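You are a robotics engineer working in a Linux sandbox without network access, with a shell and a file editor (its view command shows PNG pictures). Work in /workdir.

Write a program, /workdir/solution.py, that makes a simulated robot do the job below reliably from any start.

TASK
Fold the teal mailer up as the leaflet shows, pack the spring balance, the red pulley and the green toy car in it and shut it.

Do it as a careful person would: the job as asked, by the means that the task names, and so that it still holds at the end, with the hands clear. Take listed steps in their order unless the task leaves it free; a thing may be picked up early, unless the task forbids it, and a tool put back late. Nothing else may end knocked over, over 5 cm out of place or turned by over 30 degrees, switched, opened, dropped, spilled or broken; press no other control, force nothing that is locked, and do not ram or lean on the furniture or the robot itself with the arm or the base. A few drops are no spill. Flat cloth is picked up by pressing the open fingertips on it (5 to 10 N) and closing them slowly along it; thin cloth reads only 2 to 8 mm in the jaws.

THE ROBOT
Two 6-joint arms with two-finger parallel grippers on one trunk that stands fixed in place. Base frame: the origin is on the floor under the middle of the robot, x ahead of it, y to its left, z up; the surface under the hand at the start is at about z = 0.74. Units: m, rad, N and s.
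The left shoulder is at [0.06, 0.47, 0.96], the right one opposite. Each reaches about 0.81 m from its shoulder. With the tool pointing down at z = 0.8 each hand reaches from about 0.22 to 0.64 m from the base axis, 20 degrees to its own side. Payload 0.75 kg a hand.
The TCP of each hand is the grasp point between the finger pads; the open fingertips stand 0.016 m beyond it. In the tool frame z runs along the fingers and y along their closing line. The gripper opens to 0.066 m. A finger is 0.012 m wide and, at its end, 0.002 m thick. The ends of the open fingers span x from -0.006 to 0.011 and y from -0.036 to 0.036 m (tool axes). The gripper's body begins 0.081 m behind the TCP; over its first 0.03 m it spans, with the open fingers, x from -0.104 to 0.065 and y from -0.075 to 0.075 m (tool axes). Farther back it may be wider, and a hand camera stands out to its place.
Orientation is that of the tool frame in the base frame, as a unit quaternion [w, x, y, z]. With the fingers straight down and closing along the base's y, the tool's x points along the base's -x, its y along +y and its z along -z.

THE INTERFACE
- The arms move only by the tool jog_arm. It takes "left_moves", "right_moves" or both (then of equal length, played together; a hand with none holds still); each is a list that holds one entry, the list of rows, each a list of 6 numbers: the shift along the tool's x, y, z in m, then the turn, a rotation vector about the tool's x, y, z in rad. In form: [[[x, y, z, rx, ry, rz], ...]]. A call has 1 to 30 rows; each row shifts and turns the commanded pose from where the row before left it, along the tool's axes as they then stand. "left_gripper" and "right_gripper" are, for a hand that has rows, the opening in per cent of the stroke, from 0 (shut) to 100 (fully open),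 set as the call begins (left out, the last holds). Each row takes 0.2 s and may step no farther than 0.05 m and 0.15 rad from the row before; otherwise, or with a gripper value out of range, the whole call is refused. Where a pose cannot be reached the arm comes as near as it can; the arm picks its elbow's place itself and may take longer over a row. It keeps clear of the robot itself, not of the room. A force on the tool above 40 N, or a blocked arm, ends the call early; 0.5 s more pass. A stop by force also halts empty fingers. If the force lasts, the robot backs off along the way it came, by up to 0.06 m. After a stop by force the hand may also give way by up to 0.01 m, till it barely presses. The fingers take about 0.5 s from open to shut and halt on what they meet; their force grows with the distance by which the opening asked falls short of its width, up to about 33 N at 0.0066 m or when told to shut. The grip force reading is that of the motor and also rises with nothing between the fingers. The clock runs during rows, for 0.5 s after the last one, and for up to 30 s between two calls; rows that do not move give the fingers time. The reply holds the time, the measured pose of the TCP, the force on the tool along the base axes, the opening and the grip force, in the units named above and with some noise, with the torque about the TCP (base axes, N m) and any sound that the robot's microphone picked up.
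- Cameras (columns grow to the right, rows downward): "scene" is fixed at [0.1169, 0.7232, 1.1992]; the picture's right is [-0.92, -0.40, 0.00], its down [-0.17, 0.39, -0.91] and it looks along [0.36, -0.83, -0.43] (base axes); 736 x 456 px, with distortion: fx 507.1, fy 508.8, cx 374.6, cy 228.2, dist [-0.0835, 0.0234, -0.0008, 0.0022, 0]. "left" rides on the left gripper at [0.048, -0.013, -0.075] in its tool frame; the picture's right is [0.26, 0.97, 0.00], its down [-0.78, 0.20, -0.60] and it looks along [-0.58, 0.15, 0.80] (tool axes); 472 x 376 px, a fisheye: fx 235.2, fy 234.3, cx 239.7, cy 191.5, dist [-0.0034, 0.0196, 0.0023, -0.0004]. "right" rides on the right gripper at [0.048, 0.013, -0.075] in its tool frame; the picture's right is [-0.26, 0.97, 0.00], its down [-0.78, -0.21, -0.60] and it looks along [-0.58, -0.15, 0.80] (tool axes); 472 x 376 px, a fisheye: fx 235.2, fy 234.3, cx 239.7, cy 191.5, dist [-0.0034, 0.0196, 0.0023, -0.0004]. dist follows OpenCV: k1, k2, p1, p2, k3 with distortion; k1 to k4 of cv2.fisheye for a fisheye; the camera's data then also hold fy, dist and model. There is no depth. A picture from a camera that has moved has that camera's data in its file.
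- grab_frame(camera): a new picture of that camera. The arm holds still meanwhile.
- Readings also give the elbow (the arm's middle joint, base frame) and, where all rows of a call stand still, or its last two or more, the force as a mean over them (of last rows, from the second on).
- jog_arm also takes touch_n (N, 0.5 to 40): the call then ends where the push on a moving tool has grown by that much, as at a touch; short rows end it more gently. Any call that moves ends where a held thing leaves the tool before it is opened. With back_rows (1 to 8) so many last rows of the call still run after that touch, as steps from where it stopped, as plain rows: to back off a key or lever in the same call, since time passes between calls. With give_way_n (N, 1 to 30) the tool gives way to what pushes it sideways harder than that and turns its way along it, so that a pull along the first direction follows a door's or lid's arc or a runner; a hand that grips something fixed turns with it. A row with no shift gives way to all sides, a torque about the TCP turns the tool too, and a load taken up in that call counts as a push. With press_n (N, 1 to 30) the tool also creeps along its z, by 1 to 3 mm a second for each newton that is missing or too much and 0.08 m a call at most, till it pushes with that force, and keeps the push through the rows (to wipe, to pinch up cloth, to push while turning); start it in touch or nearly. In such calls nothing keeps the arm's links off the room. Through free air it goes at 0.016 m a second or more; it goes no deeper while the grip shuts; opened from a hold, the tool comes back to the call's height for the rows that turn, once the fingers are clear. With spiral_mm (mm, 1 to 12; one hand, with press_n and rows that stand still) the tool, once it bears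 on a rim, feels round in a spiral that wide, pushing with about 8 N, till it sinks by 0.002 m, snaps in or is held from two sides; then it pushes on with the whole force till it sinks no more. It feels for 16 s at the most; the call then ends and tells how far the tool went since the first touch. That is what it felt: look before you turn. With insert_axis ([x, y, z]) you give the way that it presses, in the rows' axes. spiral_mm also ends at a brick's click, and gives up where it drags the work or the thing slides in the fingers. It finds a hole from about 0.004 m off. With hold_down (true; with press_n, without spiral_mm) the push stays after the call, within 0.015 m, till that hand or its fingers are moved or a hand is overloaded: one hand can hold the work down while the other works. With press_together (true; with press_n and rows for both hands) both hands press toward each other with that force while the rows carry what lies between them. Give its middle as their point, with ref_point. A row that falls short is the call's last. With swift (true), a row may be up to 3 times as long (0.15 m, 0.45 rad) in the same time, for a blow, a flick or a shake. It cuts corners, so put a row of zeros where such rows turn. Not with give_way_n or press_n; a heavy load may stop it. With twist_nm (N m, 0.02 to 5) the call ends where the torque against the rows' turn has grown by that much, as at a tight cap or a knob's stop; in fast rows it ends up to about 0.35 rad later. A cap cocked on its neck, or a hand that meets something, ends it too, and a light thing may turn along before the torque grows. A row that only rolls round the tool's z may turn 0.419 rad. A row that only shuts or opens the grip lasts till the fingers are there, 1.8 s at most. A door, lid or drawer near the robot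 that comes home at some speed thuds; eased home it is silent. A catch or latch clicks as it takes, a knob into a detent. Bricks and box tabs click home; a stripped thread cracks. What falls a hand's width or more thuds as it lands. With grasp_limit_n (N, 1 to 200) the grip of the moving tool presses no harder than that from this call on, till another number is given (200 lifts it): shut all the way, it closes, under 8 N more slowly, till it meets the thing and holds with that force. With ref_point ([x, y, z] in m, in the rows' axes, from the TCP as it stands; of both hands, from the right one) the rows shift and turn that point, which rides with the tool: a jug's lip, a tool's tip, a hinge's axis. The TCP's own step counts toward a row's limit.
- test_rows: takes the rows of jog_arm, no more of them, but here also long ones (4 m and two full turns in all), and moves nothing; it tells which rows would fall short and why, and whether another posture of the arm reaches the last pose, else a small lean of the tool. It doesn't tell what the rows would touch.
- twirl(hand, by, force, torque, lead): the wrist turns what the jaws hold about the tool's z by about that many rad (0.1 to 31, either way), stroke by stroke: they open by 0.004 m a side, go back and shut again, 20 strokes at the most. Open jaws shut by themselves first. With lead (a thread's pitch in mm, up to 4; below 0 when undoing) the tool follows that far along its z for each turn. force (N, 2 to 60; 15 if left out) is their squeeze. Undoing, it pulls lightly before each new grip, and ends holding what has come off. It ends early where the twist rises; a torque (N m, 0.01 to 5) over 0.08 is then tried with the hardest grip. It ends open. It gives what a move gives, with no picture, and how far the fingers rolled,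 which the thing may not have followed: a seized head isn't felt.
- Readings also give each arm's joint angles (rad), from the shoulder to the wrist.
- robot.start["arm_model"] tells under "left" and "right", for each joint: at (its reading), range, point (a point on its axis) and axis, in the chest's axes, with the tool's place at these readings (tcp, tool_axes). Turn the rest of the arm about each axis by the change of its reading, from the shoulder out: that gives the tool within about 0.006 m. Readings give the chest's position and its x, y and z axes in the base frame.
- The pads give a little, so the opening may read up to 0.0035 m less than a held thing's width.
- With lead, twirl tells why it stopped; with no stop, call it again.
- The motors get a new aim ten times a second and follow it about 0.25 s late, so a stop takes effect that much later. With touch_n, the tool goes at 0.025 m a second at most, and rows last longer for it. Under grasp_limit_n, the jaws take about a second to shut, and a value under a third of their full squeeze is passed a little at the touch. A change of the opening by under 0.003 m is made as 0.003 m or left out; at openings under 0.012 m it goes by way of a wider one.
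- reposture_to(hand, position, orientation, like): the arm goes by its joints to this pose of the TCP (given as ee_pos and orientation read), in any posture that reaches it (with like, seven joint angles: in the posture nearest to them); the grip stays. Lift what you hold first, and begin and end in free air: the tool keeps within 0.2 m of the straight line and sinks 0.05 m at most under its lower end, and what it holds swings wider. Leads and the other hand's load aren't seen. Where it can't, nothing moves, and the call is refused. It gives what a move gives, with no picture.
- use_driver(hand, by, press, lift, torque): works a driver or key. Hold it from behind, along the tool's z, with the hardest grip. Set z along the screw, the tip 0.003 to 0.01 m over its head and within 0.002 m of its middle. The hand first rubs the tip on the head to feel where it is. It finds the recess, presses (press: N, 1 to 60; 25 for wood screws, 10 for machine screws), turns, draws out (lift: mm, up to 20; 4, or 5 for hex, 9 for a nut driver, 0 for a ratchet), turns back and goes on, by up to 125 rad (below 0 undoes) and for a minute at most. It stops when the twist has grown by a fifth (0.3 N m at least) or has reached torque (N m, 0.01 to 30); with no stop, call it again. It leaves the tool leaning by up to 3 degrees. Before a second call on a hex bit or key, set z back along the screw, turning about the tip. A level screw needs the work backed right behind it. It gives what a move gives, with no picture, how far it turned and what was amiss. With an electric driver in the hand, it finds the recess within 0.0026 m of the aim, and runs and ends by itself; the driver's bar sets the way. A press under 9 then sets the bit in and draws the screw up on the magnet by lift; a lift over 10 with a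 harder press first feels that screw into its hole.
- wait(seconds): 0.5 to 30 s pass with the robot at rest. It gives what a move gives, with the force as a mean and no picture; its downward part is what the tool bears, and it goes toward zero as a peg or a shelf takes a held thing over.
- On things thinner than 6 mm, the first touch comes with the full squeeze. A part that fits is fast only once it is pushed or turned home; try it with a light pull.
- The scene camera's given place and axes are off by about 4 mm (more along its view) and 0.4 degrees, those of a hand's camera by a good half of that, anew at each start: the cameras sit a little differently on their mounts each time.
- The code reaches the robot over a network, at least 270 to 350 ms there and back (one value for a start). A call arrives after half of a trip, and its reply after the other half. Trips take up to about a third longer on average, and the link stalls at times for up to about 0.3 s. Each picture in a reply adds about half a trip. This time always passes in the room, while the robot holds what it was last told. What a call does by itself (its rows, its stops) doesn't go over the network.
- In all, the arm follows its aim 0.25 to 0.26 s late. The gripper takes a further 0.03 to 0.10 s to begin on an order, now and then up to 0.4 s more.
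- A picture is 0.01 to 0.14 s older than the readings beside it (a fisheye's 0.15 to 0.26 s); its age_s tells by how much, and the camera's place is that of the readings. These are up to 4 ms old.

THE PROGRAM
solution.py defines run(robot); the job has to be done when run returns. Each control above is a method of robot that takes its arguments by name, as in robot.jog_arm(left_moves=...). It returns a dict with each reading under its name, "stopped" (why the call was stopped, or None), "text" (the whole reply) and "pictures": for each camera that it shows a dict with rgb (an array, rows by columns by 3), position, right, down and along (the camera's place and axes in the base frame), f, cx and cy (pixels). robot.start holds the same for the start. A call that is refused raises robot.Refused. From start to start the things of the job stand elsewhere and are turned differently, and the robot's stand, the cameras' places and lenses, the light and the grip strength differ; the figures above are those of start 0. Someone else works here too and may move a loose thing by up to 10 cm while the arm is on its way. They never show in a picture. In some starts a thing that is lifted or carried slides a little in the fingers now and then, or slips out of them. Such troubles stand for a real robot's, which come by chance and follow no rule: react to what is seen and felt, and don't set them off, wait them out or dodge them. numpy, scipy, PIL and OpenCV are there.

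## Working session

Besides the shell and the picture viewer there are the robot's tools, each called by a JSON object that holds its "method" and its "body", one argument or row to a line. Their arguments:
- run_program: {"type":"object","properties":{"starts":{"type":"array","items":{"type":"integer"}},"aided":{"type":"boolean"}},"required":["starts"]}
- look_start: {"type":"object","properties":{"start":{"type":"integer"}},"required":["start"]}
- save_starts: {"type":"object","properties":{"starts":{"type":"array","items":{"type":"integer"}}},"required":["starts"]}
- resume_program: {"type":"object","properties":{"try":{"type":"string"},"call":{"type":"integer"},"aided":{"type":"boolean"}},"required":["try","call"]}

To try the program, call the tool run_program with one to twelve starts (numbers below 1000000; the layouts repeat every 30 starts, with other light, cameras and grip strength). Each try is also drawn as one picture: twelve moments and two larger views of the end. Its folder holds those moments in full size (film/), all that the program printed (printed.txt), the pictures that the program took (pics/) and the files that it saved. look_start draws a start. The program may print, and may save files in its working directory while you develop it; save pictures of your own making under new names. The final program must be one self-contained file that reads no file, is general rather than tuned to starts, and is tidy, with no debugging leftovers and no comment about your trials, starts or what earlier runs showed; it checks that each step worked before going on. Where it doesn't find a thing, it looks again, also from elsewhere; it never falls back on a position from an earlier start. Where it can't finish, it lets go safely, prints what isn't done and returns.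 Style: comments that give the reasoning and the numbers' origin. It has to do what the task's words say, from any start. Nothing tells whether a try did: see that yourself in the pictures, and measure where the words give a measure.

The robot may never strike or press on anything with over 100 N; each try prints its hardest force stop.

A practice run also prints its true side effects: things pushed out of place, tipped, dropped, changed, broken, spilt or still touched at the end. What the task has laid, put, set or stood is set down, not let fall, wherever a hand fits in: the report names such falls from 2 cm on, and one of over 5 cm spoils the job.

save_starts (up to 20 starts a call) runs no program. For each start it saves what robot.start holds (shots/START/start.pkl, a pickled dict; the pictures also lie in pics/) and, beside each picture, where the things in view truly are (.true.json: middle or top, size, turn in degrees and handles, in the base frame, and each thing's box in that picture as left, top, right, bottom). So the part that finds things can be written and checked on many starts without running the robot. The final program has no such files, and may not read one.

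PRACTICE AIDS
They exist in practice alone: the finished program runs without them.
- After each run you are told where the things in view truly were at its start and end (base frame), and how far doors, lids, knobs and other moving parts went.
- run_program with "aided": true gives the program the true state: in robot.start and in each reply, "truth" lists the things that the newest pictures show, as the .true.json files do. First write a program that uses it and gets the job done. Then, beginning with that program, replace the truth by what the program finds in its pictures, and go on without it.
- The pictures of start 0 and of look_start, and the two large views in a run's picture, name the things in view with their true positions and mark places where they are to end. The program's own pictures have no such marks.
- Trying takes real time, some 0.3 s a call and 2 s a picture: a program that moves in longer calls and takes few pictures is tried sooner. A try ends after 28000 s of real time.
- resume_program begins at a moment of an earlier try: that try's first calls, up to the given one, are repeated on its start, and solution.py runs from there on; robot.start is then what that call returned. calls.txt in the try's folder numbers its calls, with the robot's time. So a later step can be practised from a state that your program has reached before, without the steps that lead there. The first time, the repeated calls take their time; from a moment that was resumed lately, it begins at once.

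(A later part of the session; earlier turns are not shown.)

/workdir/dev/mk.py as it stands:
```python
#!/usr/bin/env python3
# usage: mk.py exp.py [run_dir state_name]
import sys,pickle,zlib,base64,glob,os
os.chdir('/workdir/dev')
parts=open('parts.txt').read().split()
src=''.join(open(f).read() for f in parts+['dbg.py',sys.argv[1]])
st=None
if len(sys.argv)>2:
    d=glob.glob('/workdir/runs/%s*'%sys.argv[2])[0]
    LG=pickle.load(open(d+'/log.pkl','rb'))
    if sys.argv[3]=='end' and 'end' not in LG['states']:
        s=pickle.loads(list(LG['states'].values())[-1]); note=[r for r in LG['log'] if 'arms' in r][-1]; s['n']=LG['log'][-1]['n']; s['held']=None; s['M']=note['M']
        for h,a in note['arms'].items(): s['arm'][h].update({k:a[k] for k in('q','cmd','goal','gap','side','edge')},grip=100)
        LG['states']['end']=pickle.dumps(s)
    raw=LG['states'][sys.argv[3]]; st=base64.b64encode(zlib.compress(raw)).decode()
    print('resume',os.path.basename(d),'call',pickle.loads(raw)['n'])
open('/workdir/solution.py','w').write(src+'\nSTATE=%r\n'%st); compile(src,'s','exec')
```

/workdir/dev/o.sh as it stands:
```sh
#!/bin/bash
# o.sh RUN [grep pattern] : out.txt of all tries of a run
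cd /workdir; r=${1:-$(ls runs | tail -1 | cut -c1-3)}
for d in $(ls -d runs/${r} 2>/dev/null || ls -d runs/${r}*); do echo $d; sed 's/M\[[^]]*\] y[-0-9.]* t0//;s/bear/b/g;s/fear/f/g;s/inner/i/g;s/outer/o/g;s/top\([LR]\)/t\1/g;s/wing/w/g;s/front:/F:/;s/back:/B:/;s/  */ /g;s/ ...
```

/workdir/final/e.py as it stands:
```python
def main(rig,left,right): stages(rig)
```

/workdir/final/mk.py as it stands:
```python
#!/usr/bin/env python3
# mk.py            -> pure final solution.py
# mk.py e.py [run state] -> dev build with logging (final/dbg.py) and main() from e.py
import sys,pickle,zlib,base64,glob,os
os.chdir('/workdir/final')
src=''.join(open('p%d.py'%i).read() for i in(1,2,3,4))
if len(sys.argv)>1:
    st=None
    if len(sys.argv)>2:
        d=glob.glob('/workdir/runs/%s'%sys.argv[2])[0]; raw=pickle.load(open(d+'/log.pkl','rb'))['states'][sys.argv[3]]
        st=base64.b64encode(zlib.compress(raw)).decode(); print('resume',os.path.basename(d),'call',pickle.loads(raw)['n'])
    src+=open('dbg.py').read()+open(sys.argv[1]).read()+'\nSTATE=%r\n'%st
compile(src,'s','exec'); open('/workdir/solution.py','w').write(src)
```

View /workdir/runs/067_start18/film.png

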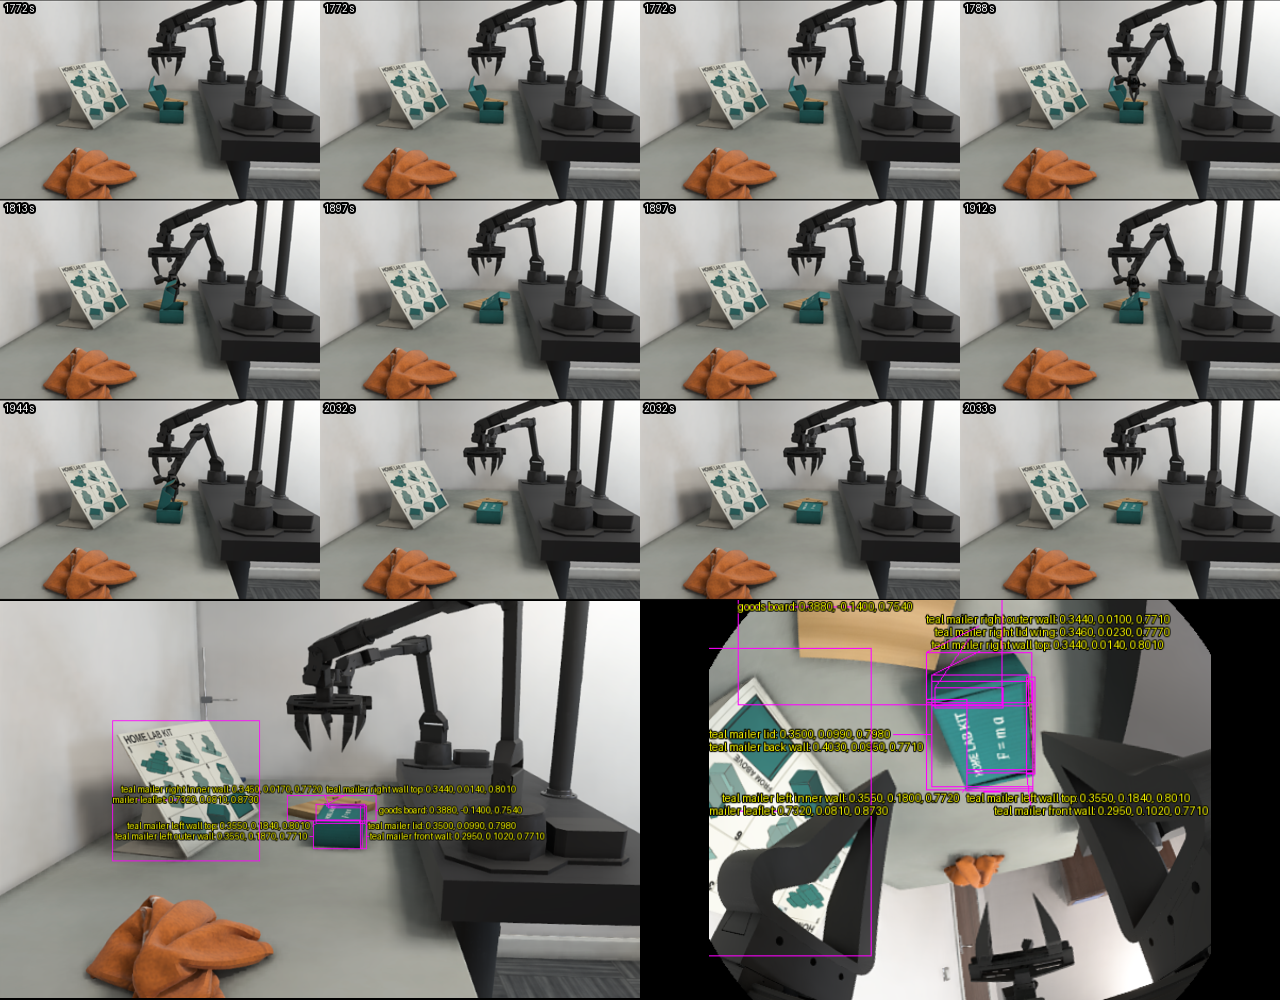

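```bash
cd /workdir && W=170 dev/o.sh 067_start18 'OBS|PRINT|BENCH|Error|GOOD|!' | tail -30
```

```text
runs/067_start18
818 OBS take_hold<work t1787 seen 0.99 moved 1 -1 0.4 ERR 0.5 -3.2 0.5
829 OBS work<shut t1812 seen 0.95 moved -1 -1 -0.4 ERR -0.2 -4.1 0.1 lid:13/12 tuck:49/55
862 OBS work<shut_lid t1895 seen 0.98 moved 1 5 0.7 lid:54/54 tuck:42/43
862 PRINT Once more: shut the lid
872 OBS take_hold<work t1911 seen 0.96 moved -1 -1 -0.6 ERR -1.5 -3.6 -0.6
886 OBS work<shut t1943 seen 0.97 moved 10 -3 -3.1 ERR 0.7 -3.5 0.3 lid:15/13 tuck:44/49
922 OBS work<shut_lid t2030 seen 0.99 moved -3 7 0.2 ERR -1.2 -2.0 0.1 lid:92/92 tuck:107/88
922 PRINT The goods are packed and the lid is seen shut, at 92 degrees.
```

```bash
cd /workdir && python3 final/mk.py e.py
```

```text
(no output)
```

{"method": "run_program", "body": {
  "starts": [48,44,29,38,28,22,24,25,27],
  "aided": true
}}

```text
start 48: the program ran to its end; ended at 1969 s after 924 calls; force stops 0; side effects: none; picture: runs/068_start48/film.png
truly, at the start (base frame, m): teal mailer middle [0.361, 0.219, 0.741], turned -105.0 degrees; spring balance middle [0.391, -0.141, 0.77], turned -35.0 degrees; teal mailer inside top [0.365, 0.218, 0.743], turned -105.0 degrees; red pulley middle [0.429, -0.083, 0.77], turned -35.0 degrees; green toy car middle [0.349, -0.198, 0.774], turned -35.0 degrees; teal mailer back wall middle [0.442, 0.197, 0.741], turned to -0.0 degrees (shut 90.0, open 0.0); teal mailer right outer wall middle [0.33, 0.105, 0.741], turned to -0.0 degrees (shut 90.0, open 0.0); teal mailer right back ear middle [0.412, 0.092, 0.741], turned to 0.0 degrees (shut 90.0, open 0.0); teal mailer front wall middle [0.281, 0.24, 0.741], turned to 0.0 degrees (shut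 90.0, open 0.0); green car rear left wheel middle [0.336, -0.176, 0.768], turned to 0.0 degrees (shut 0.0, open 360.0); teal mailer right wall top middle [0.322, 0.073, 0.741], turned to 0.0 degrees (shut 90.0, open 0.0); teal mailer right front ear middle [0.253, 0.135, 0.741], turned to -0.0 degrees (shut 90.0, open 0.0); green car front left wheel middle [0.374, -0.203, 0.768], turned to 0.0 degrees (shut 0.0, open 360.0); teal mailer left outer wall middle [0.392, 0.332, 0.741], turned to -0.0 degrees (shut 90.0, open 0.0); teal mailer lid middle [0.521, 0.175, 0.741], turned to -0.0 degrees (shut 90.0, open 0.0); goods board middle [0.389, -0.14, 0.754], turned -35.0 degrees
truly, at the end (base frame, m): teal mailer left wall top middle [0.337, 0.182, 0.801], turned to 88.5 degrees (shut 90.0, open 0.0); teal mailer right wall top middle [0.337, 0.012, 0.801], turned to 87.9 degrees (shut 90.0, open 0.0); teal mailer left lid wing middle [0.338, 0.173, 0.777], turned to 92.9 degrees (shut 90.0, open 0.0); teal mailer left outer wall middle [0.337, 0.186, 0.771], turned to 89.5 degrees (shut 90.0, open 0.0); teal mailer left inner wall middle [0.337, 0.179, 0.772], turned to 90.8 degrees (shut 90.0, open 0.0); teal mailer right lid wing middle [0.338, 0.02, 0.777], turned to 89.0 degrees (shut 90.0, open 0.0); teal mailer right outer wall middle [0.337, 0.009, 0.771], turned to 89.5 degrees (shut 90.0, open 0.0); teal mailer right inner wall middle [0.337, 0.016, 0.772], turned to 91.4 degrees (shut 90.0, open 0.0); teal mailer lid middle [0.337, 0.097, 0.798], turned to 91.4 degrees (shut 90.0, open 0.0); teal mailer back wall middle [0.39, 0.097, 0.771], turned to 91.2 degrees (shut 90.0, open 0.0); goods board middle [0.389, -0.14, 0.754], turned -35.0 degrees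; teal mailer front wall middle [0.283, 0.097, 0.771], turned to 89.3 degrees (shut 90.0, open 0.0); mailer leaflet middle [0.732, 0.081, 0.873], turned -99.0 degrees
truly, parts that move: teal mailer back wall turns from 90 (shut) to 0 (open) degrees: -0 at the start, -0 to 91.3 on the way, 91.2 at the end; teal mailer right outer wall turns from 90 (shut) to 0 (open) degrees: -0 at the start, -7.5 to 91.7 on the way, 89.5 at the end; teal mailer right back ear turns from 90 (shut) to 0 (open) degrees: 0 at the start, -8.6 to 146.5 on the way, 89.5 at the end; teal mailer front wall turns from 90 (shut) to 0 (open) degrees: 0 at the start, 0 to 140.7 on the way, 89.3 at the end; green car rear left wheel turns from 0 (shut) to 360 (open) degrees: 0 at the start, -31.8 to 54.3 on the way, -31.8 at the end; teal mailer right wall top turns from 90 (shut) to 0 (open) degrees: 0 at the start, -0.5 to 91.5 on the way, 87.9 at the end; teal mailer right front ear turns from 90 (shut) to 0 (open) degrees: -0 at the start, -8.9 to 141.7 on the way, 89.5 at the end; green car front left wheel turns from 0 (shut) to 360 (open) degrees: 0 at the start, -7 to 78.9 on the way, -7 at the end
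Setback (square the walls): something is in the way
Once more: square the walls
Once more: lift the right flap
The goods are packed and the lid is seen shut, at 91 degrees.

start 44: the program ran to its end; ended at 970 s after 443 calls; force stops 0; side effects: none; picture: runs/068_start44/film.png
truly, at the start (base frame, m): teal mailer middle [0.307, 0.131, 0.741], turned -95.0 degrees; spring balance middle [0.464, -0.215, 0.77], turned -24.0 degrees; teal mailer inside top [0.311, 0.131, 0.743], turned -95.0 degrees; red pulley middle [0.49, -0.151, 0.77], turned -24.0 degrees; green toy car middle [0.433, -0.278, 0.774], turned -24.0 degrees; green car front left wheel middle [0.459, -0.279, 0.768], turned to 0.0 degrees (shut 0.0, open 360.0); teal mailer back wall middle [0.391, 0.123, 0.741], turned to -0.0 degrees (shut 90.0, open 0.0); green car rear left wheel middle [0.417, -0.26, 0.768], turned to 0.0 degrees (shut 0.0, open 360.0); teal mailer lid middle [0.472, 0.116, 0.741], turned to -0.0 degrees (shut 90.0, open 0.0); teal mailer left back ear middle [0.399, 0.232, 0.741], turned to 0.0 degrees (shut 90.0, open 0.0); teal mailer left lid wing middle [0.481, 0.214, 0.741], turned to 0.0 degrees (shut 90.0, open 0.0); goods board middle [0.461, -0.214, 0.754], turned -24.0 degrees; teal mailer right back ear middle [0.379, 0.015, 0.741], turned to 0.0 degrees (shut 90.0, open 0.0); teal mailer left outer wall middle [0.318, 0.249, 0.741], turned to -0.0 degrees (shut 90.0, open 0.0); teal mailer right lid wing middle [0.464, 0.018, 0.741], turned to 0.0 degrees (shut 90.0, open 0.0); teal mailer left wall top middle [0.321, 0.281, 0.741], turned to 0.0 degrees (shut 90.0, open 0.0)
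truly, at the end (base frame, m): teal mailer middle [0.355, 0.163, 0.741], turned -90.0 degrees; spring balance middle [0.464, -0.215, 0.77], turned -24.0 degrees; teal mailer inside top [0.359, 0.163, 0.743], turned -90.0 degrees; red pulley middle [0.49, -0.151, 0.77], turned -24.0 degrees; green toy car middle [0.433, -0.278, 0.774], turned -24.0 degrees; teal mailer left lid wing middle [0.421, 0.261, 0.853], turned to 1.3 degrees (shut 90.0, open 0.0); teal mailer right lid wing middle [0.42, 0.064, 0.853], turned to 1.4 degrees (shut 90.0, open 0.0); teal mailer tuck flap middle [0.429, 0.162, 0.93], turned to -0.0 degrees (shut 90.0, open 0.0); teal mailer lid middle [0.421, 0.162, 0.852], turned to 1.3 degrees (shut 90.0, open 0.0); teal mailer left back ear middle [0.389, 0.249, 0.772], turned to 86.2 degrees (shut 90.0, open 0.0); teal mailer left front ear middle [0.322, 0.248, 0.772], turned to 89.5 degrees (shut 90.0, open 0.0); teal mailer right back ear middle [0.388, 0.077, 0.772], turned to 88.3 degrees (shut 90.0, open 0.0); teal mailer right front ear middle [0.321, 0.074, 0.772], turned to 79.6 degrees (shut 90.0, open 0.0); teal mailer right inner wall middle [0.354, -0.018, 0.759], turned to 10.1 degrees (shut 90.0, open 0.0); teal mailer left wall top middle [0.356, 0.314, 0.742], turned to -0.1 degrees (shut 90.0, open 0.0); teal mailer left outer wall middle [0.356, 0.281, 0.742], turned to 0.0 degrees (shut 90.0, open 0.0)
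truly, parts that move: green car front left wheel turns from 0 (shut) to 360 (open) degrees: 0 at the start, 0 to 0 on the way, 0 at the end; teal mailer back wall turns from 90 (shut) to 0 (open) degrees: -0 at the start, -0 to 89.2 on the way, 83.1 at the end; green car rear left wheel turns from 0 (shut) to 360 (open) degrees: 0 at the start, 0 to 0 on the way, 0 at the end; teal mailer lid turns from 90 (shut) to 0 (open) degrees: -0 at the start, -0.5 to 3.6 on the way, 1.3 at the end; teal mailer left back ear turns from 90 (shut) to 0 (open) degrees: 0 at the start, -29 to 144.8 on the way, 86.2 at the end; teal mailer left lid wing turns from 90 (shut) to 0 (open) degrees: 0 at the start, 0 to 1.5 on the way, 1.3 at the end; teal mailer right back ear turns from 90 (shut) to 0 (open) degrees: 0 at the start, -10.3 to 147.8 on the way, 88.3 at the end; teal mailer left outer wall turns from 90 (shut) to 0 (open) degrees: -0 at the start, -0 to 1.8 on the way, 0 at the end
Once more: lift the left back ear
Once more: fold the left front ear in
Once more: fold the right back ear in
Once more: lift the right flap
Once more: lift the right flap
Once more: lift the right flap
Once more: lift the right flap
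Stopped: could not lift the right flap. Not done: roll the right wall; roll the left wall; fold the tuck and the wings; pack the goods; shut the lid

start 29: the program ran to its end; ended at 1757 s after 830 calls; force stops 0; side effects: none; picture: runs/068_start29/film.png
truly, at the start (base frame, m): teal mailer middle [0.312, 0.103, 0.741], turned -99.0 degrees; spring balance middle [0.401, -0.228, 0.77], turned -41.0 degrees; teal mailer inside top [0.316, 0.102, 0.743], turned -99.0 degrees; red pulley middle [0.445, -0.174, 0.77], turned -41.0 degrees; green toy car middle [0.353, -0.279, 0.774], turned -41.0 degrees; green car front left wheel middle [0.377, -0.287, 0.768], turned to 0.0 degrees (shut 0.0, open 360.0); green car rear left wheel middle [0.342, -0.257, 0.768], turned to 0.0 degrees (shut 0.0, open 360.0); teal mailer front wall middle [0.23, 0.116, 0.741], turned to 0.0 degrees (shut 90.0, open 0.0); teal mailer right outer wall middle [0.293, -0.014, 0.741], turned to -0.0 degrees (shut 90.0, open 0.0); teal mailer right front ear middle [0.213, 0.009, 0.741], turned to -0.0 degrees (shut 90.0, open 0.0); goods board middle [0.399, -0.226, 0.754], turned -41.0 degrees; teal mailer back wall middle [0.395, 0.089, 0.741], turned to -0.0 degrees (shut 90.0, open 0.0); teal mailer right wall top middle [0.287, -0.046, 0.741], turned to 0.0 degrees (shut 90.0, open 0.0); teal mailer right back ear middle [0.375, -0.018, 0.741], turned to 0.0 degrees (shut 90.0, open 0.0); teal mailer right inner wall middle [0.282, -0.078, 0.741], turned to 0.0 degrees (shut 90.0, open 0.0); teal mailer left outer wall middle [0.332, 0.219, 0.741], turned to -0.0 degrees (shut 90.0, open 0.0)
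truly, at the end (base frame, m): teal mailer left wall top middle [0.362, 0.16, 0.801], turned to 90.0 degrees (shut 90.0, open 0.0); teal mailer right wall top middle [0.355, -0.011, 0.801], turned to 88.1 degrees (shut 90.0, open 0.0); teal mailer left lid wing middle [0.362, 0.151, 0.777], turned to 91.4 degrees (shut 90.0, open 0.0); teal mailer left outer wall middle [0.362, 0.163, 0.771], turned to 89.5 degrees (shut 90.0, open 0.0); teal mailer left inner wall middle [0.362, 0.156, 0.772], turned to 89.3 degrees (shut 90.0, open 0.0); teal mailer right lid wing middle [0.356, -0.002, 0.777], turned to 92.8 degrees (shut 90.0, open 0.0); teal mailer right outer wall middle [0.355, -0.014, 0.771], turned to 89.5 degrees (shut 90.0, open 0.0); teal mailer right inner wall middle [0.355, -0.007, 0.772], turned to 91.2 degrees (shut 90.0, open 0.0); teal mailer lid middle [0.359, 0.074, 0.798], turned to 91.2 degrees (shut 90.0, open 0.0); teal mailer back wall middle [0.412, 0.072, 0.771], turned to 91.3 degrees (shut 90.0, open 0.0); teal mailer front wall middle [0.304, 0.077, 0.771], turned to 89.1 degrees (shut 90.0, open 0.0); goods board middle [0.399, -0.226, 0.754], turned -41.0 degrees; mailer leaflet middle [0.736, 0.161, 0.873], turned -74.0 degrees
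truly, parts that move: green car front left wheel turns from 0 (shut) to 360 (open) degrees: 0 at the start, 0 to 40.4 on the way, 40.4 at the end; green car rear left wheel turns from 0 (shut) to 360 (open) degrees: 0 at the start, 0 to 20.6 on the way, 20.6 at the end; teal mailer front wall turns from 90 (shut) to 0 (open) degrees: 0 at the start, 0 to 140.5 on the way, 89.1 at the end; teal mailer right outer wall turns from 90 (shut) to 0 (open) degrees: -0 at the start, -5.8 to 92.2 on the way, 89.5 at the end; teal mailer right front ear turns from 90 (shut) to 0 (open) degrees: -0 at the start, -8.3 to 140.8 on the way, 89.5 at the end; teal mailer back wall turns from 90 (shut) to 0 (open) degrees: -0 at the start, -0.1 to 91.3 on the way, 91.3 at the end; teal mailer right wall top turns from 90 (shut) to 0 (open) degrees: 0 at the start, -0.5 to 90.4 on the way, 88.1 at the end; teal mailer right back ear turns from 90 (shut) to 0 (open) degrees: 0 at the start, -8.8 to 147.9 on the way, 89.5 at the end
The goods are packed and the lid is seen shut, at 92 degrees.

start 38: the program ran to its end; ended at 1928 s after 899 calls; force stops 0; side effects: none; picture: runs/068_start38/film.png
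truly, at the start (base frame, m): teal mailer middle [0.35, 0.091, 0.741], turned -67.0 degrees; spring balance middle [0.455, -0.234, 0.77], turned -58.0 degrees; teal mailer inside top [0.354, 0.093, 0.743], turned -67.0 degrees; red pulley middle [0.513, -0.195, 0.77], turned -58.0 degrees; green toy car middle [0.395, -0.269, 0.774], turned -58.0 degrees; goods board middle [0.454, -0.232, 0.754], turned -58.0 degrees; teal mailer right inner wall middle [0.421, -0.077, 0.741], turned to 0.0 degrees (shut 90.0, open 0.0); teal mailer right wall top middle [0.409, -0.048, 0.741], turned to 0.0 degrees (shut 90.0, open 0.0); teal mailer right front ear middle [0.317, -0.041, 0.741], turned to -0.0 degrees (shut 90.0, open 0.0); teal mailer right outer wall middle [0.396, -0.017, 0.741], turned to -0.0 degrees (shut 90.0, open 0.0); teal mailer front wall middle [0.273, 0.059, 0.741], turned to 0.0 degrees (shut 90.0, open 0.0); teal mailer back wall middle [0.427, 0.124, 0.741], turned to -0.0 degrees (shut 90.0, open 0.0); teal mailer right back ear middle [0.468, 0.023, 0.741], turned to 0.0 degrees (shut 90.0, open 0.0); teal mailer left outer wall middle [0.304, 0.2, 0.741], turned to -0.0 degrees (shut 90.0, open 0.0); teal mailer left front ear middle [0.232, 0.159, 0.741], turned to -0.0 degrees (shut 90.0, open 0.0); teal mailer left back ear middle [0.383, 0.223, 0.741], turned to 0.0 degrees (shut 90.0, open 0.0)
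truly, at the end (base frame, m): teal mailer left wall top middle [0.344, 0.152, 0.801], turned to 87.5 degrees (shut 90.0, open 0.0); teal mailer right wall top middle [0.351, -0.018, 0.801], turned to 87.4 degrees (shut 90.0, open 0.0); teal mailer left lid wing middle [0.346, 0.142, 0.777], turned to 94.1 degrees (shut 90.0, open 0.0); teal mailer left outer wall middle [0.344, 0.155, 0.771], turned to 89.5 degrees (shut 90.0, open 0.0); teal mailer left inner wall middle [0.344, 0.148, 0.772], turned to 91.8 degrees (shut 90.0, open 0.0); teal mailer right lid wing middle [0.352, -0.01, 0.777], turned to 91.0 degrees (shut 90.0, open 0.0); teal mailer right outer wall middle [0.351, -0.022, 0.771], turned to 89.5 degrees (shut 90.0, open 0.0); teal mailer right inner wall middle [0.351, -0.014, 0.772], turned to 91.9 degrees (shut 90.0, open 0.0); teal mailer lid middle [0.348, 0.067, 0.798], turned to 91.5 degrees (shut 90.0, open 0.0); teal mailer back wall middle [0.401, 0.069, 0.771], turned to 91.0 degrees (shut 90.0, open 0.0); teal mailer front wall middle [0.293, 0.065, 0.771], turned to 89.4 degrees (shut 90.0, open 0.0); goods board middle [0.454, -0.232, 0.754], turned -58.0 degrees; mailer leaflet middle [0.772, 0.179, 0.873], turned -94.0 degrees
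truly, parts that move: teal mailer right inner wall turns from 90 (shut) to 0 (open) degrees: 0 at the start, 0 to 115.3 on the way, 91.9 at the end; teal mailer right wall top turns from 90 (shut) to 0 (open) degrees: 0 at the start, -0.5 to 90.2 on the way, 87.4 at the end; teal mailer right front ear turns from 90 (shut) to 0 (open) degrees: -0 at the start, -9.2 to 139.2 on the way, 89.5 at the end; teal mailer right outer wall turns from 90 (shut) to 0 (open) degrees: -0 at the start, -5.8 to 93.5 on the way, 89.5 at the end; teal mailer front wall turns from 90 (shut) to 0 (open) degrees: 0 at the start, 0 to 140.9 on the way, 89.4 at the end; teal mailer back wall turns from 90 (shut) to 0 (open) degrees: -0 at the start, -0.2 to 91.3 on the way, 91 at the end; teal mailer right back ear turns from 90 (shut) to 0 (open) degrees: 0 at the start, -6.2 to 134.2 on the way, 89.4 at the end; teal mailer left outer wall turns from 90 (shut) to 0 (open) degrees: -0 at the start, -0 to 90.5 on the way, 89.5 at the end
Once more: lift the left front ear
The goods are packed and the lid is seen shut, at 91 degrees.

start 28: the program ran to its end; ended at 807 s after 362 calls; force stops 0; side effects: none; picture: runs/068_start28/film.png
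truly, at the start (base frame, m): teal mailer middle [0.313, 0.167, 0.741], turned -76.0 degrees; spring balance middle [0.47, -0.251, 0.77], turned 32.0 degrees; teal mailer inside top [0.317, 0.168, 0.743], turned -76.0 degrees; red pulley middle [0.431, -0.193, 0.77], turned 32.0 degrees; green toy car middle [0.505, -0.312, 0.774], turned 32.0 degrees; green car rear left wheel middle [0.481, -0.315, 0.768], turned to 0.0 degrees (shut 0.0, open 360.0); goods board middle [0.468, -0.253, 0.754], turned 32.0 degrees; teal mailer right outer wall middle [0.341, 0.052, 0.741], turned to -0.0 degrees (shut 90.0, open 0.0); teal mailer right wall top middle [0.349, 0.02, 0.741], turned to 0.0 degrees (shut 90.0, open 0.0); teal mailer right back ear middle [0.419, 0.081, 0.741], turned to 0.0 degrees (shut 90.0, open 0.0); teal mailer right front ear middle [0.259, 0.042, 0.741], turned to -0.0 degrees (shut 90.0, open 0.0); teal mailer right inner wall middle [0.357, -0.011, 0.741], turned to 0.0 degrees (shut 90.0, open 0.0); teal mailer back wall middle [0.395, 0.186, 0.741], turned to -0.0 degrees (shut 90.0, open 0.0); teal mailer front wall middle [0.233, 0.147, 0.741], turned to 0.0 degrees (shut 90.0, open 0.0); teal mailer right lid wing middle [0.498, 0.11, 0.741], turned to 0.0 degrees (shut 90.0, open 0.0); teal mailer lid middle [0.474, 0.206, 0.741], turned to -0.0 degrees (shut 90.0, open 0.0)
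truly, at the end (base frame, m): teal mailer middle [0.356, 0.118, 0.741], turned -90.0 degrees; spring balance middle [0.47, -0.251, 0.77], turned 32.0 degrees; teal mailer inside top [0.36, 0.118, 0.743], turned -90.0 degrees; red pulley middle [0.431, -0.193, 0.77], turned 32.0 degrees; green toy car middle [0.505, -0.312, 0.774], turned 32.0 degrees; teal mailer left lid wing middle [0.421, 0.216, 0.853], turned to 1.2 degrees (shut 90.0, open 0.0); teal mailer right lid wing middle [0.422, 0.019, 0.853], turned to 1.4 degrees (shut 90.0, open 0.0); teal mailer tuck flap middle [0.43, 0.118, 0.93], turned to -0.0 degrees (shut 90.0, open 0.0); teal mailer lid middle [0.422, 0.118, 0.852], turned to 1.3 degrees (shut 90.0, open 0.0); teal mailer left back ear middle [0.389, 0.202, 0.772], turned to 90.5 degrees (shut 90.0, open 0.0); teal mailer left front ear middle [0.319, 0.204, 0.773], turned to 86.0 degrees (shut 90.0, open 0.0); teal mailer right back ear middle [0.39, 0.032, 0.772], turned to 87.3 degrees (shut 90.0, open 0.0); teal mailer right front ear middle [0.32, 0.029, 0.773], turned to 82.9 degrees (shut 90.0, open 0.0); teal mailer right inner wall middle [0.357, -0.062, 0.763], turned to 10.9 degrees (shut 90.0, open 0.0); teal mailer right wall top middle [0.357, -0.033, 0.751], turned to 3.8 degrees (shut 90.0, open 0.0); teal mailer left wall top middle [0.355, 0.268, 0.742], turned to 0.1 degrees (shut 90.0, open 0.0)
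truly, parts that move: green car rear left wheel turns from 0 (shut) to 360 (open) degrees: 0 at the start, 0 to 0 on the way, 0 at the end; teal mailer right outer wall turns from 90 (shut) to 0 (open) degrees: -0 at the start, -6.5 to 21.1 on the way, 8.5 at the end; teal mailer right wall top turns from 90 (shut) to 0 (open) degrees: 0 at the start, -0.4 to 15.1 on the way, 3.8 at the end; teal mailer right back ear turns from 90 (shut) to 0 (open) degrees: 0 at the start, -10 to 146 on the way, 87.3 at the end; teal mailer right front ear turns from 90 (shut) to 0 (open) degrees: -0 at the start, -9.8 to 139.1 on the way, 82.9 at the end; teal mailer right inner wall turns from 90 (shut) to 0 (open) degrees: 0 at the start, 0 to 25.3 on the way, 10.9 at the end; teal mailer back wall turns from 90 (shut) to 0 (open) degrees: -0 at the start, -0.4 to 89.1 on the way, 82.9 at the end; teal mailer front wall turns from 90 (shut) to 0 (open) degrees: 0 at the start, 0 to 141.2 on the way, 79.6 at the end
Once more: lift the right flap
Once more: lift the right flap
Once more: lift the right flap
Once more: lift the right flap
Stopped: could not lift the right flap. Not done: roll the right wall; roll the left wall; fold the tuck and the wings; pack the goods; shut the lid

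start 22: the program ran to its end; ended at 811 s after 358 calls; force stops 0; side effects: none; picture: runs/068_start22/film.png
truly, at the start (base frame, m): teal mailer middle [0.327, 0.147, 0.741], turned -75.0 degrees; spring balance middle [0.498, -0.235, 0.77], turned -35.0 degrees; teal mailer inside top [0.331, 0.148, 0.743], turned -75.0 degrees; red pulley middle [0.536, -0.176, 0.77], turned -35.0 degrees; green toy car middle [0.456, -0.291, 0.774], turned -35.0 degrees; teal mailer right outer wall middle [0.358, 0.033, 0.741], turned to -0.0 degrees (shut 90.0, open 0.0); teal mailer right front ear middle [0.276, 0.02, 0.741], turned to -0.0 degrees (shut 90.0, open 0.0); teal mailer right wall top middle [0.367, 0.001, 0.741], turned to 0.0 degrees (shut 90.0, open 0.0); teal mailer front wall middle [0.247, 0.125, 0.741], turned to 0.0 degrees (shut 90.0, open 0.0); teal mailer right back ear middle [0.435, 0.063, 0.741], turned to 0.0 degrees (shut 90.0, open 0.0); teal mailer back wall middle [0.408, 0.169, 0.741], turned to -0.0 degrees (shut 90.0, open 0.0); teal mailer right inner wall middle [0.375, -0.03, 0.741], turned to 0.0 degrees (shut 90.0, open 0.0); green car rear left wheel middle [0.443, -0.27, 0.768], turned to 0.0 degrees (shut 0.0, open 360.0); teal mailer left outer wall middle [0.296, 0.26, 0.741], turned to -0.0 degrees (shut 90.0, open 0.0); teal mailer right lid wing middle [0.513, 0.095, 0.741], turned to 0.0 degrees (shut 90.0, open 0.0); teal mailer lid middle [0.487, 0.19, 0.741], turned to -0.0 degrees (shut 90.0, open 0.0)
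truly, at the end (base frame, m): teal mailer middle [0.353, 0.124, 0.741], turned -87.0 degrees; spring balance middle [0.498, -0.235, 0.77], turned -35.0 degrees; teal mailer inside top [0.357, 0.124, 0.743], turned -87.0 degrees; green toy car middle [0.456, -0.291, 0.774], turned -35.0 degrees; teal mailer left lid wing middle [0.415, 0.226, 0.853], turned to 1.2 degrees (shut 90.0, open 0.0); teal mailer right lid wing middle [0.426, 0.029, 0.853], turned to 1.4 degrees (shut 90.0, open 0.0); teal mailer tuck flap middle [0.429, 0.128, 0.93], turned to -0.0 degrees (shut 90.0, open 0.0); teal mailer lid middle [0.421, 0.128, 0.852], turned to 1.3 degrees (shut 90.0, open 0.0); teal mailer left back ear middle [0.383, 0.211, 0.773], turned to 88.4 degrees (shut 90.0, open 0.0); teal mailer right back ear middle [0.392, 0.04, 0.773], turned to 87.1 degrees (shut 90.0, open 0.0); teal mailer left front ear middle [0.315, 0.208, 0.772], turned to 87.8 degrees (shut 90.0, open 0.0); teal mailer right front ear middle [0.324, 0.035, 0.772], turned to 82.7 degrees (shut 90.0, open 0.0); teal mailer right inner wall middle [0.363, -0.058, 0.753], turned to 9.9 degrees (shut 90.0, open 0.0); teal mailer left wall top middle [0.345, 0.275, 0.742], turned to 0.3 degrees (shut 90.0, open 0.0); teal mailer left outer wall middle [0.347, 0.242, 0.742], turned to 0.1 degrees (shut 90.0, open 0.0); teal mailer right wall top middle [0.361, -0.026, 0.745], turned to 0.7 degrees (shut 90.0, open 0.0)
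truly, parts that move: teal mailer right outer wall turns from 90 (shut) to 0 (open) degrees: -0 at the start, -8.9 to 16.6 on the way, 3.6 at the end; teal mailer right front ear turns from 90 (shut) to 0 (open) degrees: -0 at the start, -7.4 to 138.9 on the way, 82.7 at the end; teal mailer right wall top turns from 90 (shut) to 0 (open) degrees: 0 at the start, -0.4 to 14.5 on the way, 0.7 at the end; teal mailer front wall turns from 90 (shut) to 0 (open) degrees: 0 at the start, 0 to 140 on the way, 83.7 at the end; teal mailer right back ear turns from 90 (shut) to 0 (open) degrees: 0 at the start, -9.1 to 146 on the way, 87.1 at the end; teal mailer back wall turns from 90 (shut) to 0 (open) degrees: -0 at the start, -0 to 89.4 on the way, 82.4 at the end; teal mailer right inner wall turns from 90 (shut) to 0 (open) degrees: 0 at the start, 0 to 24.2 on the way, 9.9 at the end; green car rear left wheel turns from 0 (shut) to 360 (open) degrees: 0 at the start, 0 to 0 on the way, 0 at the end
Once more: lift the right flap
Once more: lift the right flap
Once more: lift the right flap
Once more: lift the right flap
Stopped: could not lift the right flap. Not done: roll the right wall; roll the left wall; fold the tuck and the wings; pack the goods; shut the lid

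start 24: the program ran to its end; ended at 1781 s after 811 calls; force stops 0; side effects: none; picture: runs/068_start24/film.png
truly, at the start (base frame, m): teal mailer middle [0.354, 0.082, 0.741], turned -92.0 degrees; spring balance middle [0.49, -0.215, 0.77], turned -65.0 degrees; teal mailer inside top [0.358, 0.081, 0.743], turned -92.0 degrees; red pulley middle [0.553, -0.184, 0.77], turned -65.0 degrees; green toy car middle [0.425, -0.241, 0.774], turned -65.0 degrees; teal mailer front wall middle [0.271, 0.084, 0.741], turned to 0.0 degrees (shut 90.0, open 0.0); teal mailer back wall middle [0.437, 0.079, 0.741], turned to -0.0 degrees (shut 90.0, open 0.0); teal mailer left outer wall middle [0.357, 0.2, 0.741], turned to -0.0 degrees (shut 90.0, open 0.0); teal mailer left front ear middle [0.275, 0.193, 0.741], turned to -0.0 degrees (shut 90.0, open 0.0); teal mailer right outer wall middle [0.35, -0.036, 0.741], turned to -0.0 degrees (shut 90.0, open 0.0); teal mailer left wall top middle [0.358, 0.232, 0.741], turned to 0.0 degrees (shut 90.0, open 0.0); teal mailer left back ear middle [0.439, 0.188, 0.741], turned to 0.0 degrees (shut 90.0, open 0.0); teal mailer right front ear middle [0.268, -0.024, 0.741], turned to -0.0 degrees (shut 90.0, open 0.0); teal mailer right back ear middle [0.432, -0.03, 0.741], turned to 0.0 degrees (shut 90.0, open 0.0); teal mailer right wall top middle [0.349, -0.069, 0.741], turned to 0.0 degrees (shut 90.0, open 0.0); teal mailer left inner wall middle [0.359, 0.265, 0.741], turned to 0.0 degrees (shut 90.0, open 0.0)
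truly, at the end (base frame, m): teal mailer left wall top middle [0.347, 0.157, 0.801], turned to 88.9 degrees (shut 90.0, open 0.0); teal mailer right wall top middle [0.344, -0.013, 0.801], turned to 87.9 degrees (shut 90.0, open 0.0); teal mailer left lid wing middle [0.347, 0.148, 0.777], turned to 92.2 degrees (shut 90.0, open 0.0); teal mailer left outer wall middle [0.347, 0.161, 0.771], turned to 89.5 degrees (shut 90.0, open 0.0); teal mailer left inner wall middle [0.347, 0.154, 0.772], turned to 90.4 degrees (shut 90.0, open 0.0); teal mailer right lid wing middle [0.345, -0.005, 0.777], turned to 89.6 degrees (shut 90.0, open 0.0); teal mailer right outer wall middle [0.344, -0.016, 0.771], turned to 89.5 degrees (shut 90.0, open 0.0); teal mailer right inner wall middle [0.344, -0.009, 0.772], turned to 91.4 degrees (shut 90.0, open 0.0); teal mailer lid middle [0.346, 0.072, 0.798], turned to 91.3 degrees (shut 90.0, open 0.0); teal mailer back wall middle [0.399, 0.071, 0.771], turned to 91.2 degrees (shut 90.0, open 0.0); teal mailer front wall middle [0.291, 0.073, 0.771], turned to 89.2 degrees (shut 90.0, open 0.0); goods board middle [0.489, -0.212, 0.754], turned -65.0 degrees
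truly, parts that move: teal mailer front wall turns from 90 (shut) to 0 (open) degrees: 0 at the start, 0 to 141.5 on the way, 89.2 at the end; teal mailer back wall turns from 90 (shut) to 0 (open) degrees: -0 at the start, -0.1 to 91.3 on the way, 91.2 at the end; teal mailer left outer wall turns from 90 (shut) to 0 (open) degrees: -0 at the start, -0 to 90.5 on the way, 89.5 at the end; teal mailer left front ear turns from 90 (shut) to 0 (open) degrees: -0 at the start, -30 to 144.2 on the way, 89.5 at the end; teal mailer right outer wall turns from 90 (shut) to 0 (open) degrees: -0 at the start, -6.5 to 92 on the way, 89.5 at the end; teal mailer left wall top turns from 90 (shut) to 0 (open) degrees: 0 at the start, -0.1 to 98.4 on the way, 88.9 at the end; teal mailer left back ear turns from 90 (shut) to 0 (open) degrees: 0 at the start, -29.5 to 147 on the way, 89.5 at the end; teal mailer right front ear turns from 90 (shut) to 0 (open) degrees: -0 at the start, -10.6 to 142.6 on the way, 89.5 at the end
The goods are packed and the lid is seen shut, at 92 degrees.

start 25: the program ran to its end; ended at 1716 s after 826 calls; force stops 0; side effects: none; picture: runs/068_start25/film.png
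truly, at the start (base frame, m): teal mailer middle [0.357, 0.169, 0.741], turned -78.0 degrees; spring balance middle [0.41, -0.284, 0.77], turned 55.0 degrees; teal mailer inside top [0.361, 0.169, 0.743], turned -78.0 degrees; red pulley middle [0.352, -0.246, 0.77], turned 55.0 degrees; green toy car middle [0.466, -0.327, 0.774], turned 55.0 degrees; teal mailer front wall middle [0.275, 0.151, 0.741], turned to 0.0 degrees (shut 90.0, open 0.0); teal mailer right outer wall middle [0.382, 0.053, 0.741], turned to -0.0 degrees (shut 90.0, open 0.0); teal mailer right front ear middle [0.3, 0.045, 0.741], turned to -0.0 degrees (shut 90.0, open 0.0); teal mailer right wall top middle [0.389, 0.021, 0.741], turned to 0.0 degrees (shut 90.0, open 0.0); teal mailer back wall middle [0.438, 0.186, 0.741], turned to -0.0 degrees (shut 90.0, open 0.0); teal mailer right back ear middle [0.46, 0.08, 0.741], turned to 0.0 degrees (shut 90.0, open 0.0); teal mailer right inner wall middle [0.396, -0.01, 0.741], turned to 0.0 degrees (shut 90.0, open 0.0); teal mailer left front ear middle [0.253, 0.257, 0.741], turned to -0.0 degrees (shut 90.0, open 0.0); teal mailer left outer wall middle [0.332, 0.284, 0.741], turned to -0.0 degrees (shut 90.0, open 0.0); goods board middle [0.409, -0.287, 0.754], turned 55.0 degrees; teal mailer left back ear middle [0.414, 0.292, 0.741], turned to 0.0 degrees (shut 90.0, open 0.0)
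truly, at the end (base frame, m): teal mailer right wall top middle [0.342, -0.013, 0.801], turned to 88.0 degrees (shut 90.0, open 0.0); teal mailer left wall top middle [0.339, 0.157, 0.801], turned to 88.8 degrees (shut 90.0, open 0.0); teal mailer right lid wing middle [0.343, -0.004, 0.777], turned to 92.3 degrees (shut 90.0, open 0.0); teal mailer left lid wing middle [0.34, 0.148, 0.777], turned to 92.3 degrees (shut 90.0, open 0.0); teal mailer right outer wall middle [0.342, -0.016, 0.771], turned to 89.5 degrees (shut 90.0, open 0.0); teal mailer right inner wall middle [0.342, -0.009, 0.772], turned to 91.3 degrees (shut 90.0, open 0.0); teal mailer left outer wall middle [0.339, 0.161, 0.771], turned to 89.5 degrees (shut 90.0, open 0.0); teal mailer left inner wall middle [0.339, 0.154, 0.772], turned to 90.5 degrees (shut 90.0, open 0.0); teal mailer lid middle [0.341, 0.072, 0.798], turned to 91.3 degrees (shut 90.0, open 0.0); teal mailer back wall middle [0.394, 0.073, 0.771], turned to 91.2 degrees (shut 90.0, open 0.0); teal mailer front wall middle [0.286, 0.071, 0.771], turned to 89.2 degrees (shut 90.0, open 0.0); goods board middle [0.409, -0.287, 0.754], turned 55.0 degrees; mailer leaflet middle [0.778, 0.116, 0.873], turned -82.0 degrees
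truly, parts that move: teal mailer front wall turns from 90 (shut) to 0 (open) degrees: 0 at the start, 0 to 142.2 on the way, 89.2 at the end; teal mailer right outer wall turns from 90 (shut) to 0 (open) degrees: -0 at the start, -8.6 to 92.2 on the way, 89.5 at the end; teal mailer right front ear turns from 90 (shut) to 0 (open) degrees: -0 at the start, -11.9 to 140.1 on the way, 89.5 at the end; teal mailer right wall top turns from 90 (shut) to 0 (open) degrees: 0 at the start, -0.5 to 90.5 on the way, 88 at the end; teal mailer back wall turns from 90 (shut) to 0 (open) degrees: -0 at the start, -0.2 to 91.3 on the way, 91.2 at the end; teal mailer right back ear turns from 90 (shut) to 0 (open) degrees: 0 at the start, -6.7 to 146 on the way, 89.5 at the end; teal mailer right inner wall turns from 90 (shut) to 0 (open) degrees: 0 at the start, 0 to 111.3 on the way, 91.3 at the end; teal mailer left front ear turns from 90 (shut) to 0 (open) degrees: -0 at the start, -30.2 to 143.5 on the way, 89.5 at the end
The goods are packed and the lid is seen shut, at 92 degrees.

start 27: the program ran to its end; ended at 1729 s after 814 calls; force stops 0; side effects: none; picture: runs/068_start27/film.png
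truly, at the start (base frame, m): teal mailer middle [0.321, 0.103, 0.741], turned -70.0 degrees; spring balance middle [0.483, -0.266, 0.77], turned -22.0 degrees; teal mailer inside top [0.325, 0.104, 0.743], turned -70.0 degrees; red pulley middle [0.508, -0.2, 0.77], turned -22.0 degrees; green toy car middle [0.454, -0.329, 0.774], turned -22.0 degrees; goods board middle [0.481, -0.264, 0.754], turned -22.0 degrees; teal mailer right inner wall middle [0.383, -0.07, 0.741], turned to 0.0 degrees (shut 90.0, open 0.0); teal mailer front wall middle [0.243, 0.075, 0.741], turned to 0.0 degrees (shut 90.0, open 0.0); teal mailer right wall top middle [0.372, -0.04, 0.741], turned to 0.0 degrees (shut 90.0, open 0.0); teal mailer right front ear middle [0.28, -0.027, 0.741], turned to -0.0 degrees (shut 90.0, open 0.0); teal mailer right outer wall middle [0.361, -0.009, 0.741], turned to -0.0 degrees (shut 90.0, open 0.0); teal mailer left front ear middle [0.208, 0.178, 0.741], turned to -0.0 degrees (shut 90.0, open 0.0); teal mailer back wall middle [0.4, 0.131, 0.741], turned to -0.0 degrees (shut 90.0, open 0.0); teal mailer left outer wall middle [0.282, 0.214, 0.741], turned to -0.0 degrees (shut 90.0, open 0.0); teal mailer right back ear middle [0.435, 0.028, 0.741], turned to 0.0 degrees (shut 90.0, open 0.0); teal mailer left wall top middle [0.271, 0.245, 0.741], turned to 0.0 degrees (shut 90.0, open 0.0)
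truly, at the end (base frame, m): teal mailer left wall top middle [0.35, 0.152, 0.801], turned to 88.9 degrees (shut 90.0, open 0.0); teal mailer right wall top middle [0.351, -0.019, 0.801], turned to 89.4 degrees (shut 90.0, open 0.0); teal mailer left lid wing middle [0.35, 0.142, 0.777], turned to 93.7 degrees (shut 90.0, open 0.0); teal mailer left outer wall middle [0.35, 0.155, 0.771], turned to 89.5 degrees (shut 90.0, open 0.0); teal mailer right lid wing middle [0.351, -0.009, 0.777], turned to 93.5 degrees (shut 90.0, open 0.0); teal mailer right outer wall middle [0.351, -0.022, 0.771], turned to 89.5 degrees (shut 90.0, open 0.0); teal mailer left inner wall middle [0.35, 0.148, 0.772], turned to 90.4 degrees (shut 90.0, open 0.0); teal mailer right inner wall middle [0.35, -0.015, 0.772], turned to 89.9 degrees (shut 90.0, open 0.0); teal mailer lid middle [0.35, 0.067, 0.798], turned to 91.3 degrees (shut 90.0, open 0.0); teal mailer back wall middle [0.403, 0.067, 0.771], turned to 91.2 degrees (shut 90.0, open 0.0); teal mailer tuck flap middle [0.299, 0.066, 0.77], turned to 88.2 degrees (shut 90.0, open 0.0); teal mailer front wall middle [0.296, 0.066, 0.771], turned to 89.2 degrees (shut 90.0, open 0.0); goods board middle [0.481, -0.264, 0.754], turned -22.0 degrees
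truly, parts that move: teal mailer right inner wall turns from 90 (shut) to 0 (open) degrees: 0 at the start, 0 to 110.5 on the way, 89.9 at the end; teal mailer front wall turns from 90 (shut) to 0 (open) degrees: 0 at the start, 0 to 141 on the way, 89.2 at the end; teal mailer right wall top turns from 90 (shut) to 0 (open) degrees: 0 at the start, -0.4 to 90.7 on the way, 89.4 at the end; teal mailer right front ear turns from 90 (shut) to 0 (open) degrees: -0 at the start, -9.5 to 136.4 on the way, 89.5 at the end; teal mailer right outer wall turns from 90 (shut) to 0 (open) degrees: -0 at the start, -4.4 to 92.2 on the way, 89.5 at the end; teal mailer left front ear turns from 90 (shut) to 0 (open) degrees: -0 at the start, -29.4 to 141.8 on the way, 89.5 at the end; teal mailer back wall turns from 90 (shut) to 0 (open) degrees: -0 at the start, -0 to 91.3 on the way, 91.2 at the end; teal mailer left outer wall turns from 90 (shut) to 0 (open) degrees: -0 at the start, -0 to 90.5 on the way, 89.5 at the end
The goods are packed and the lid is seen shut, at 91 degrees.
```

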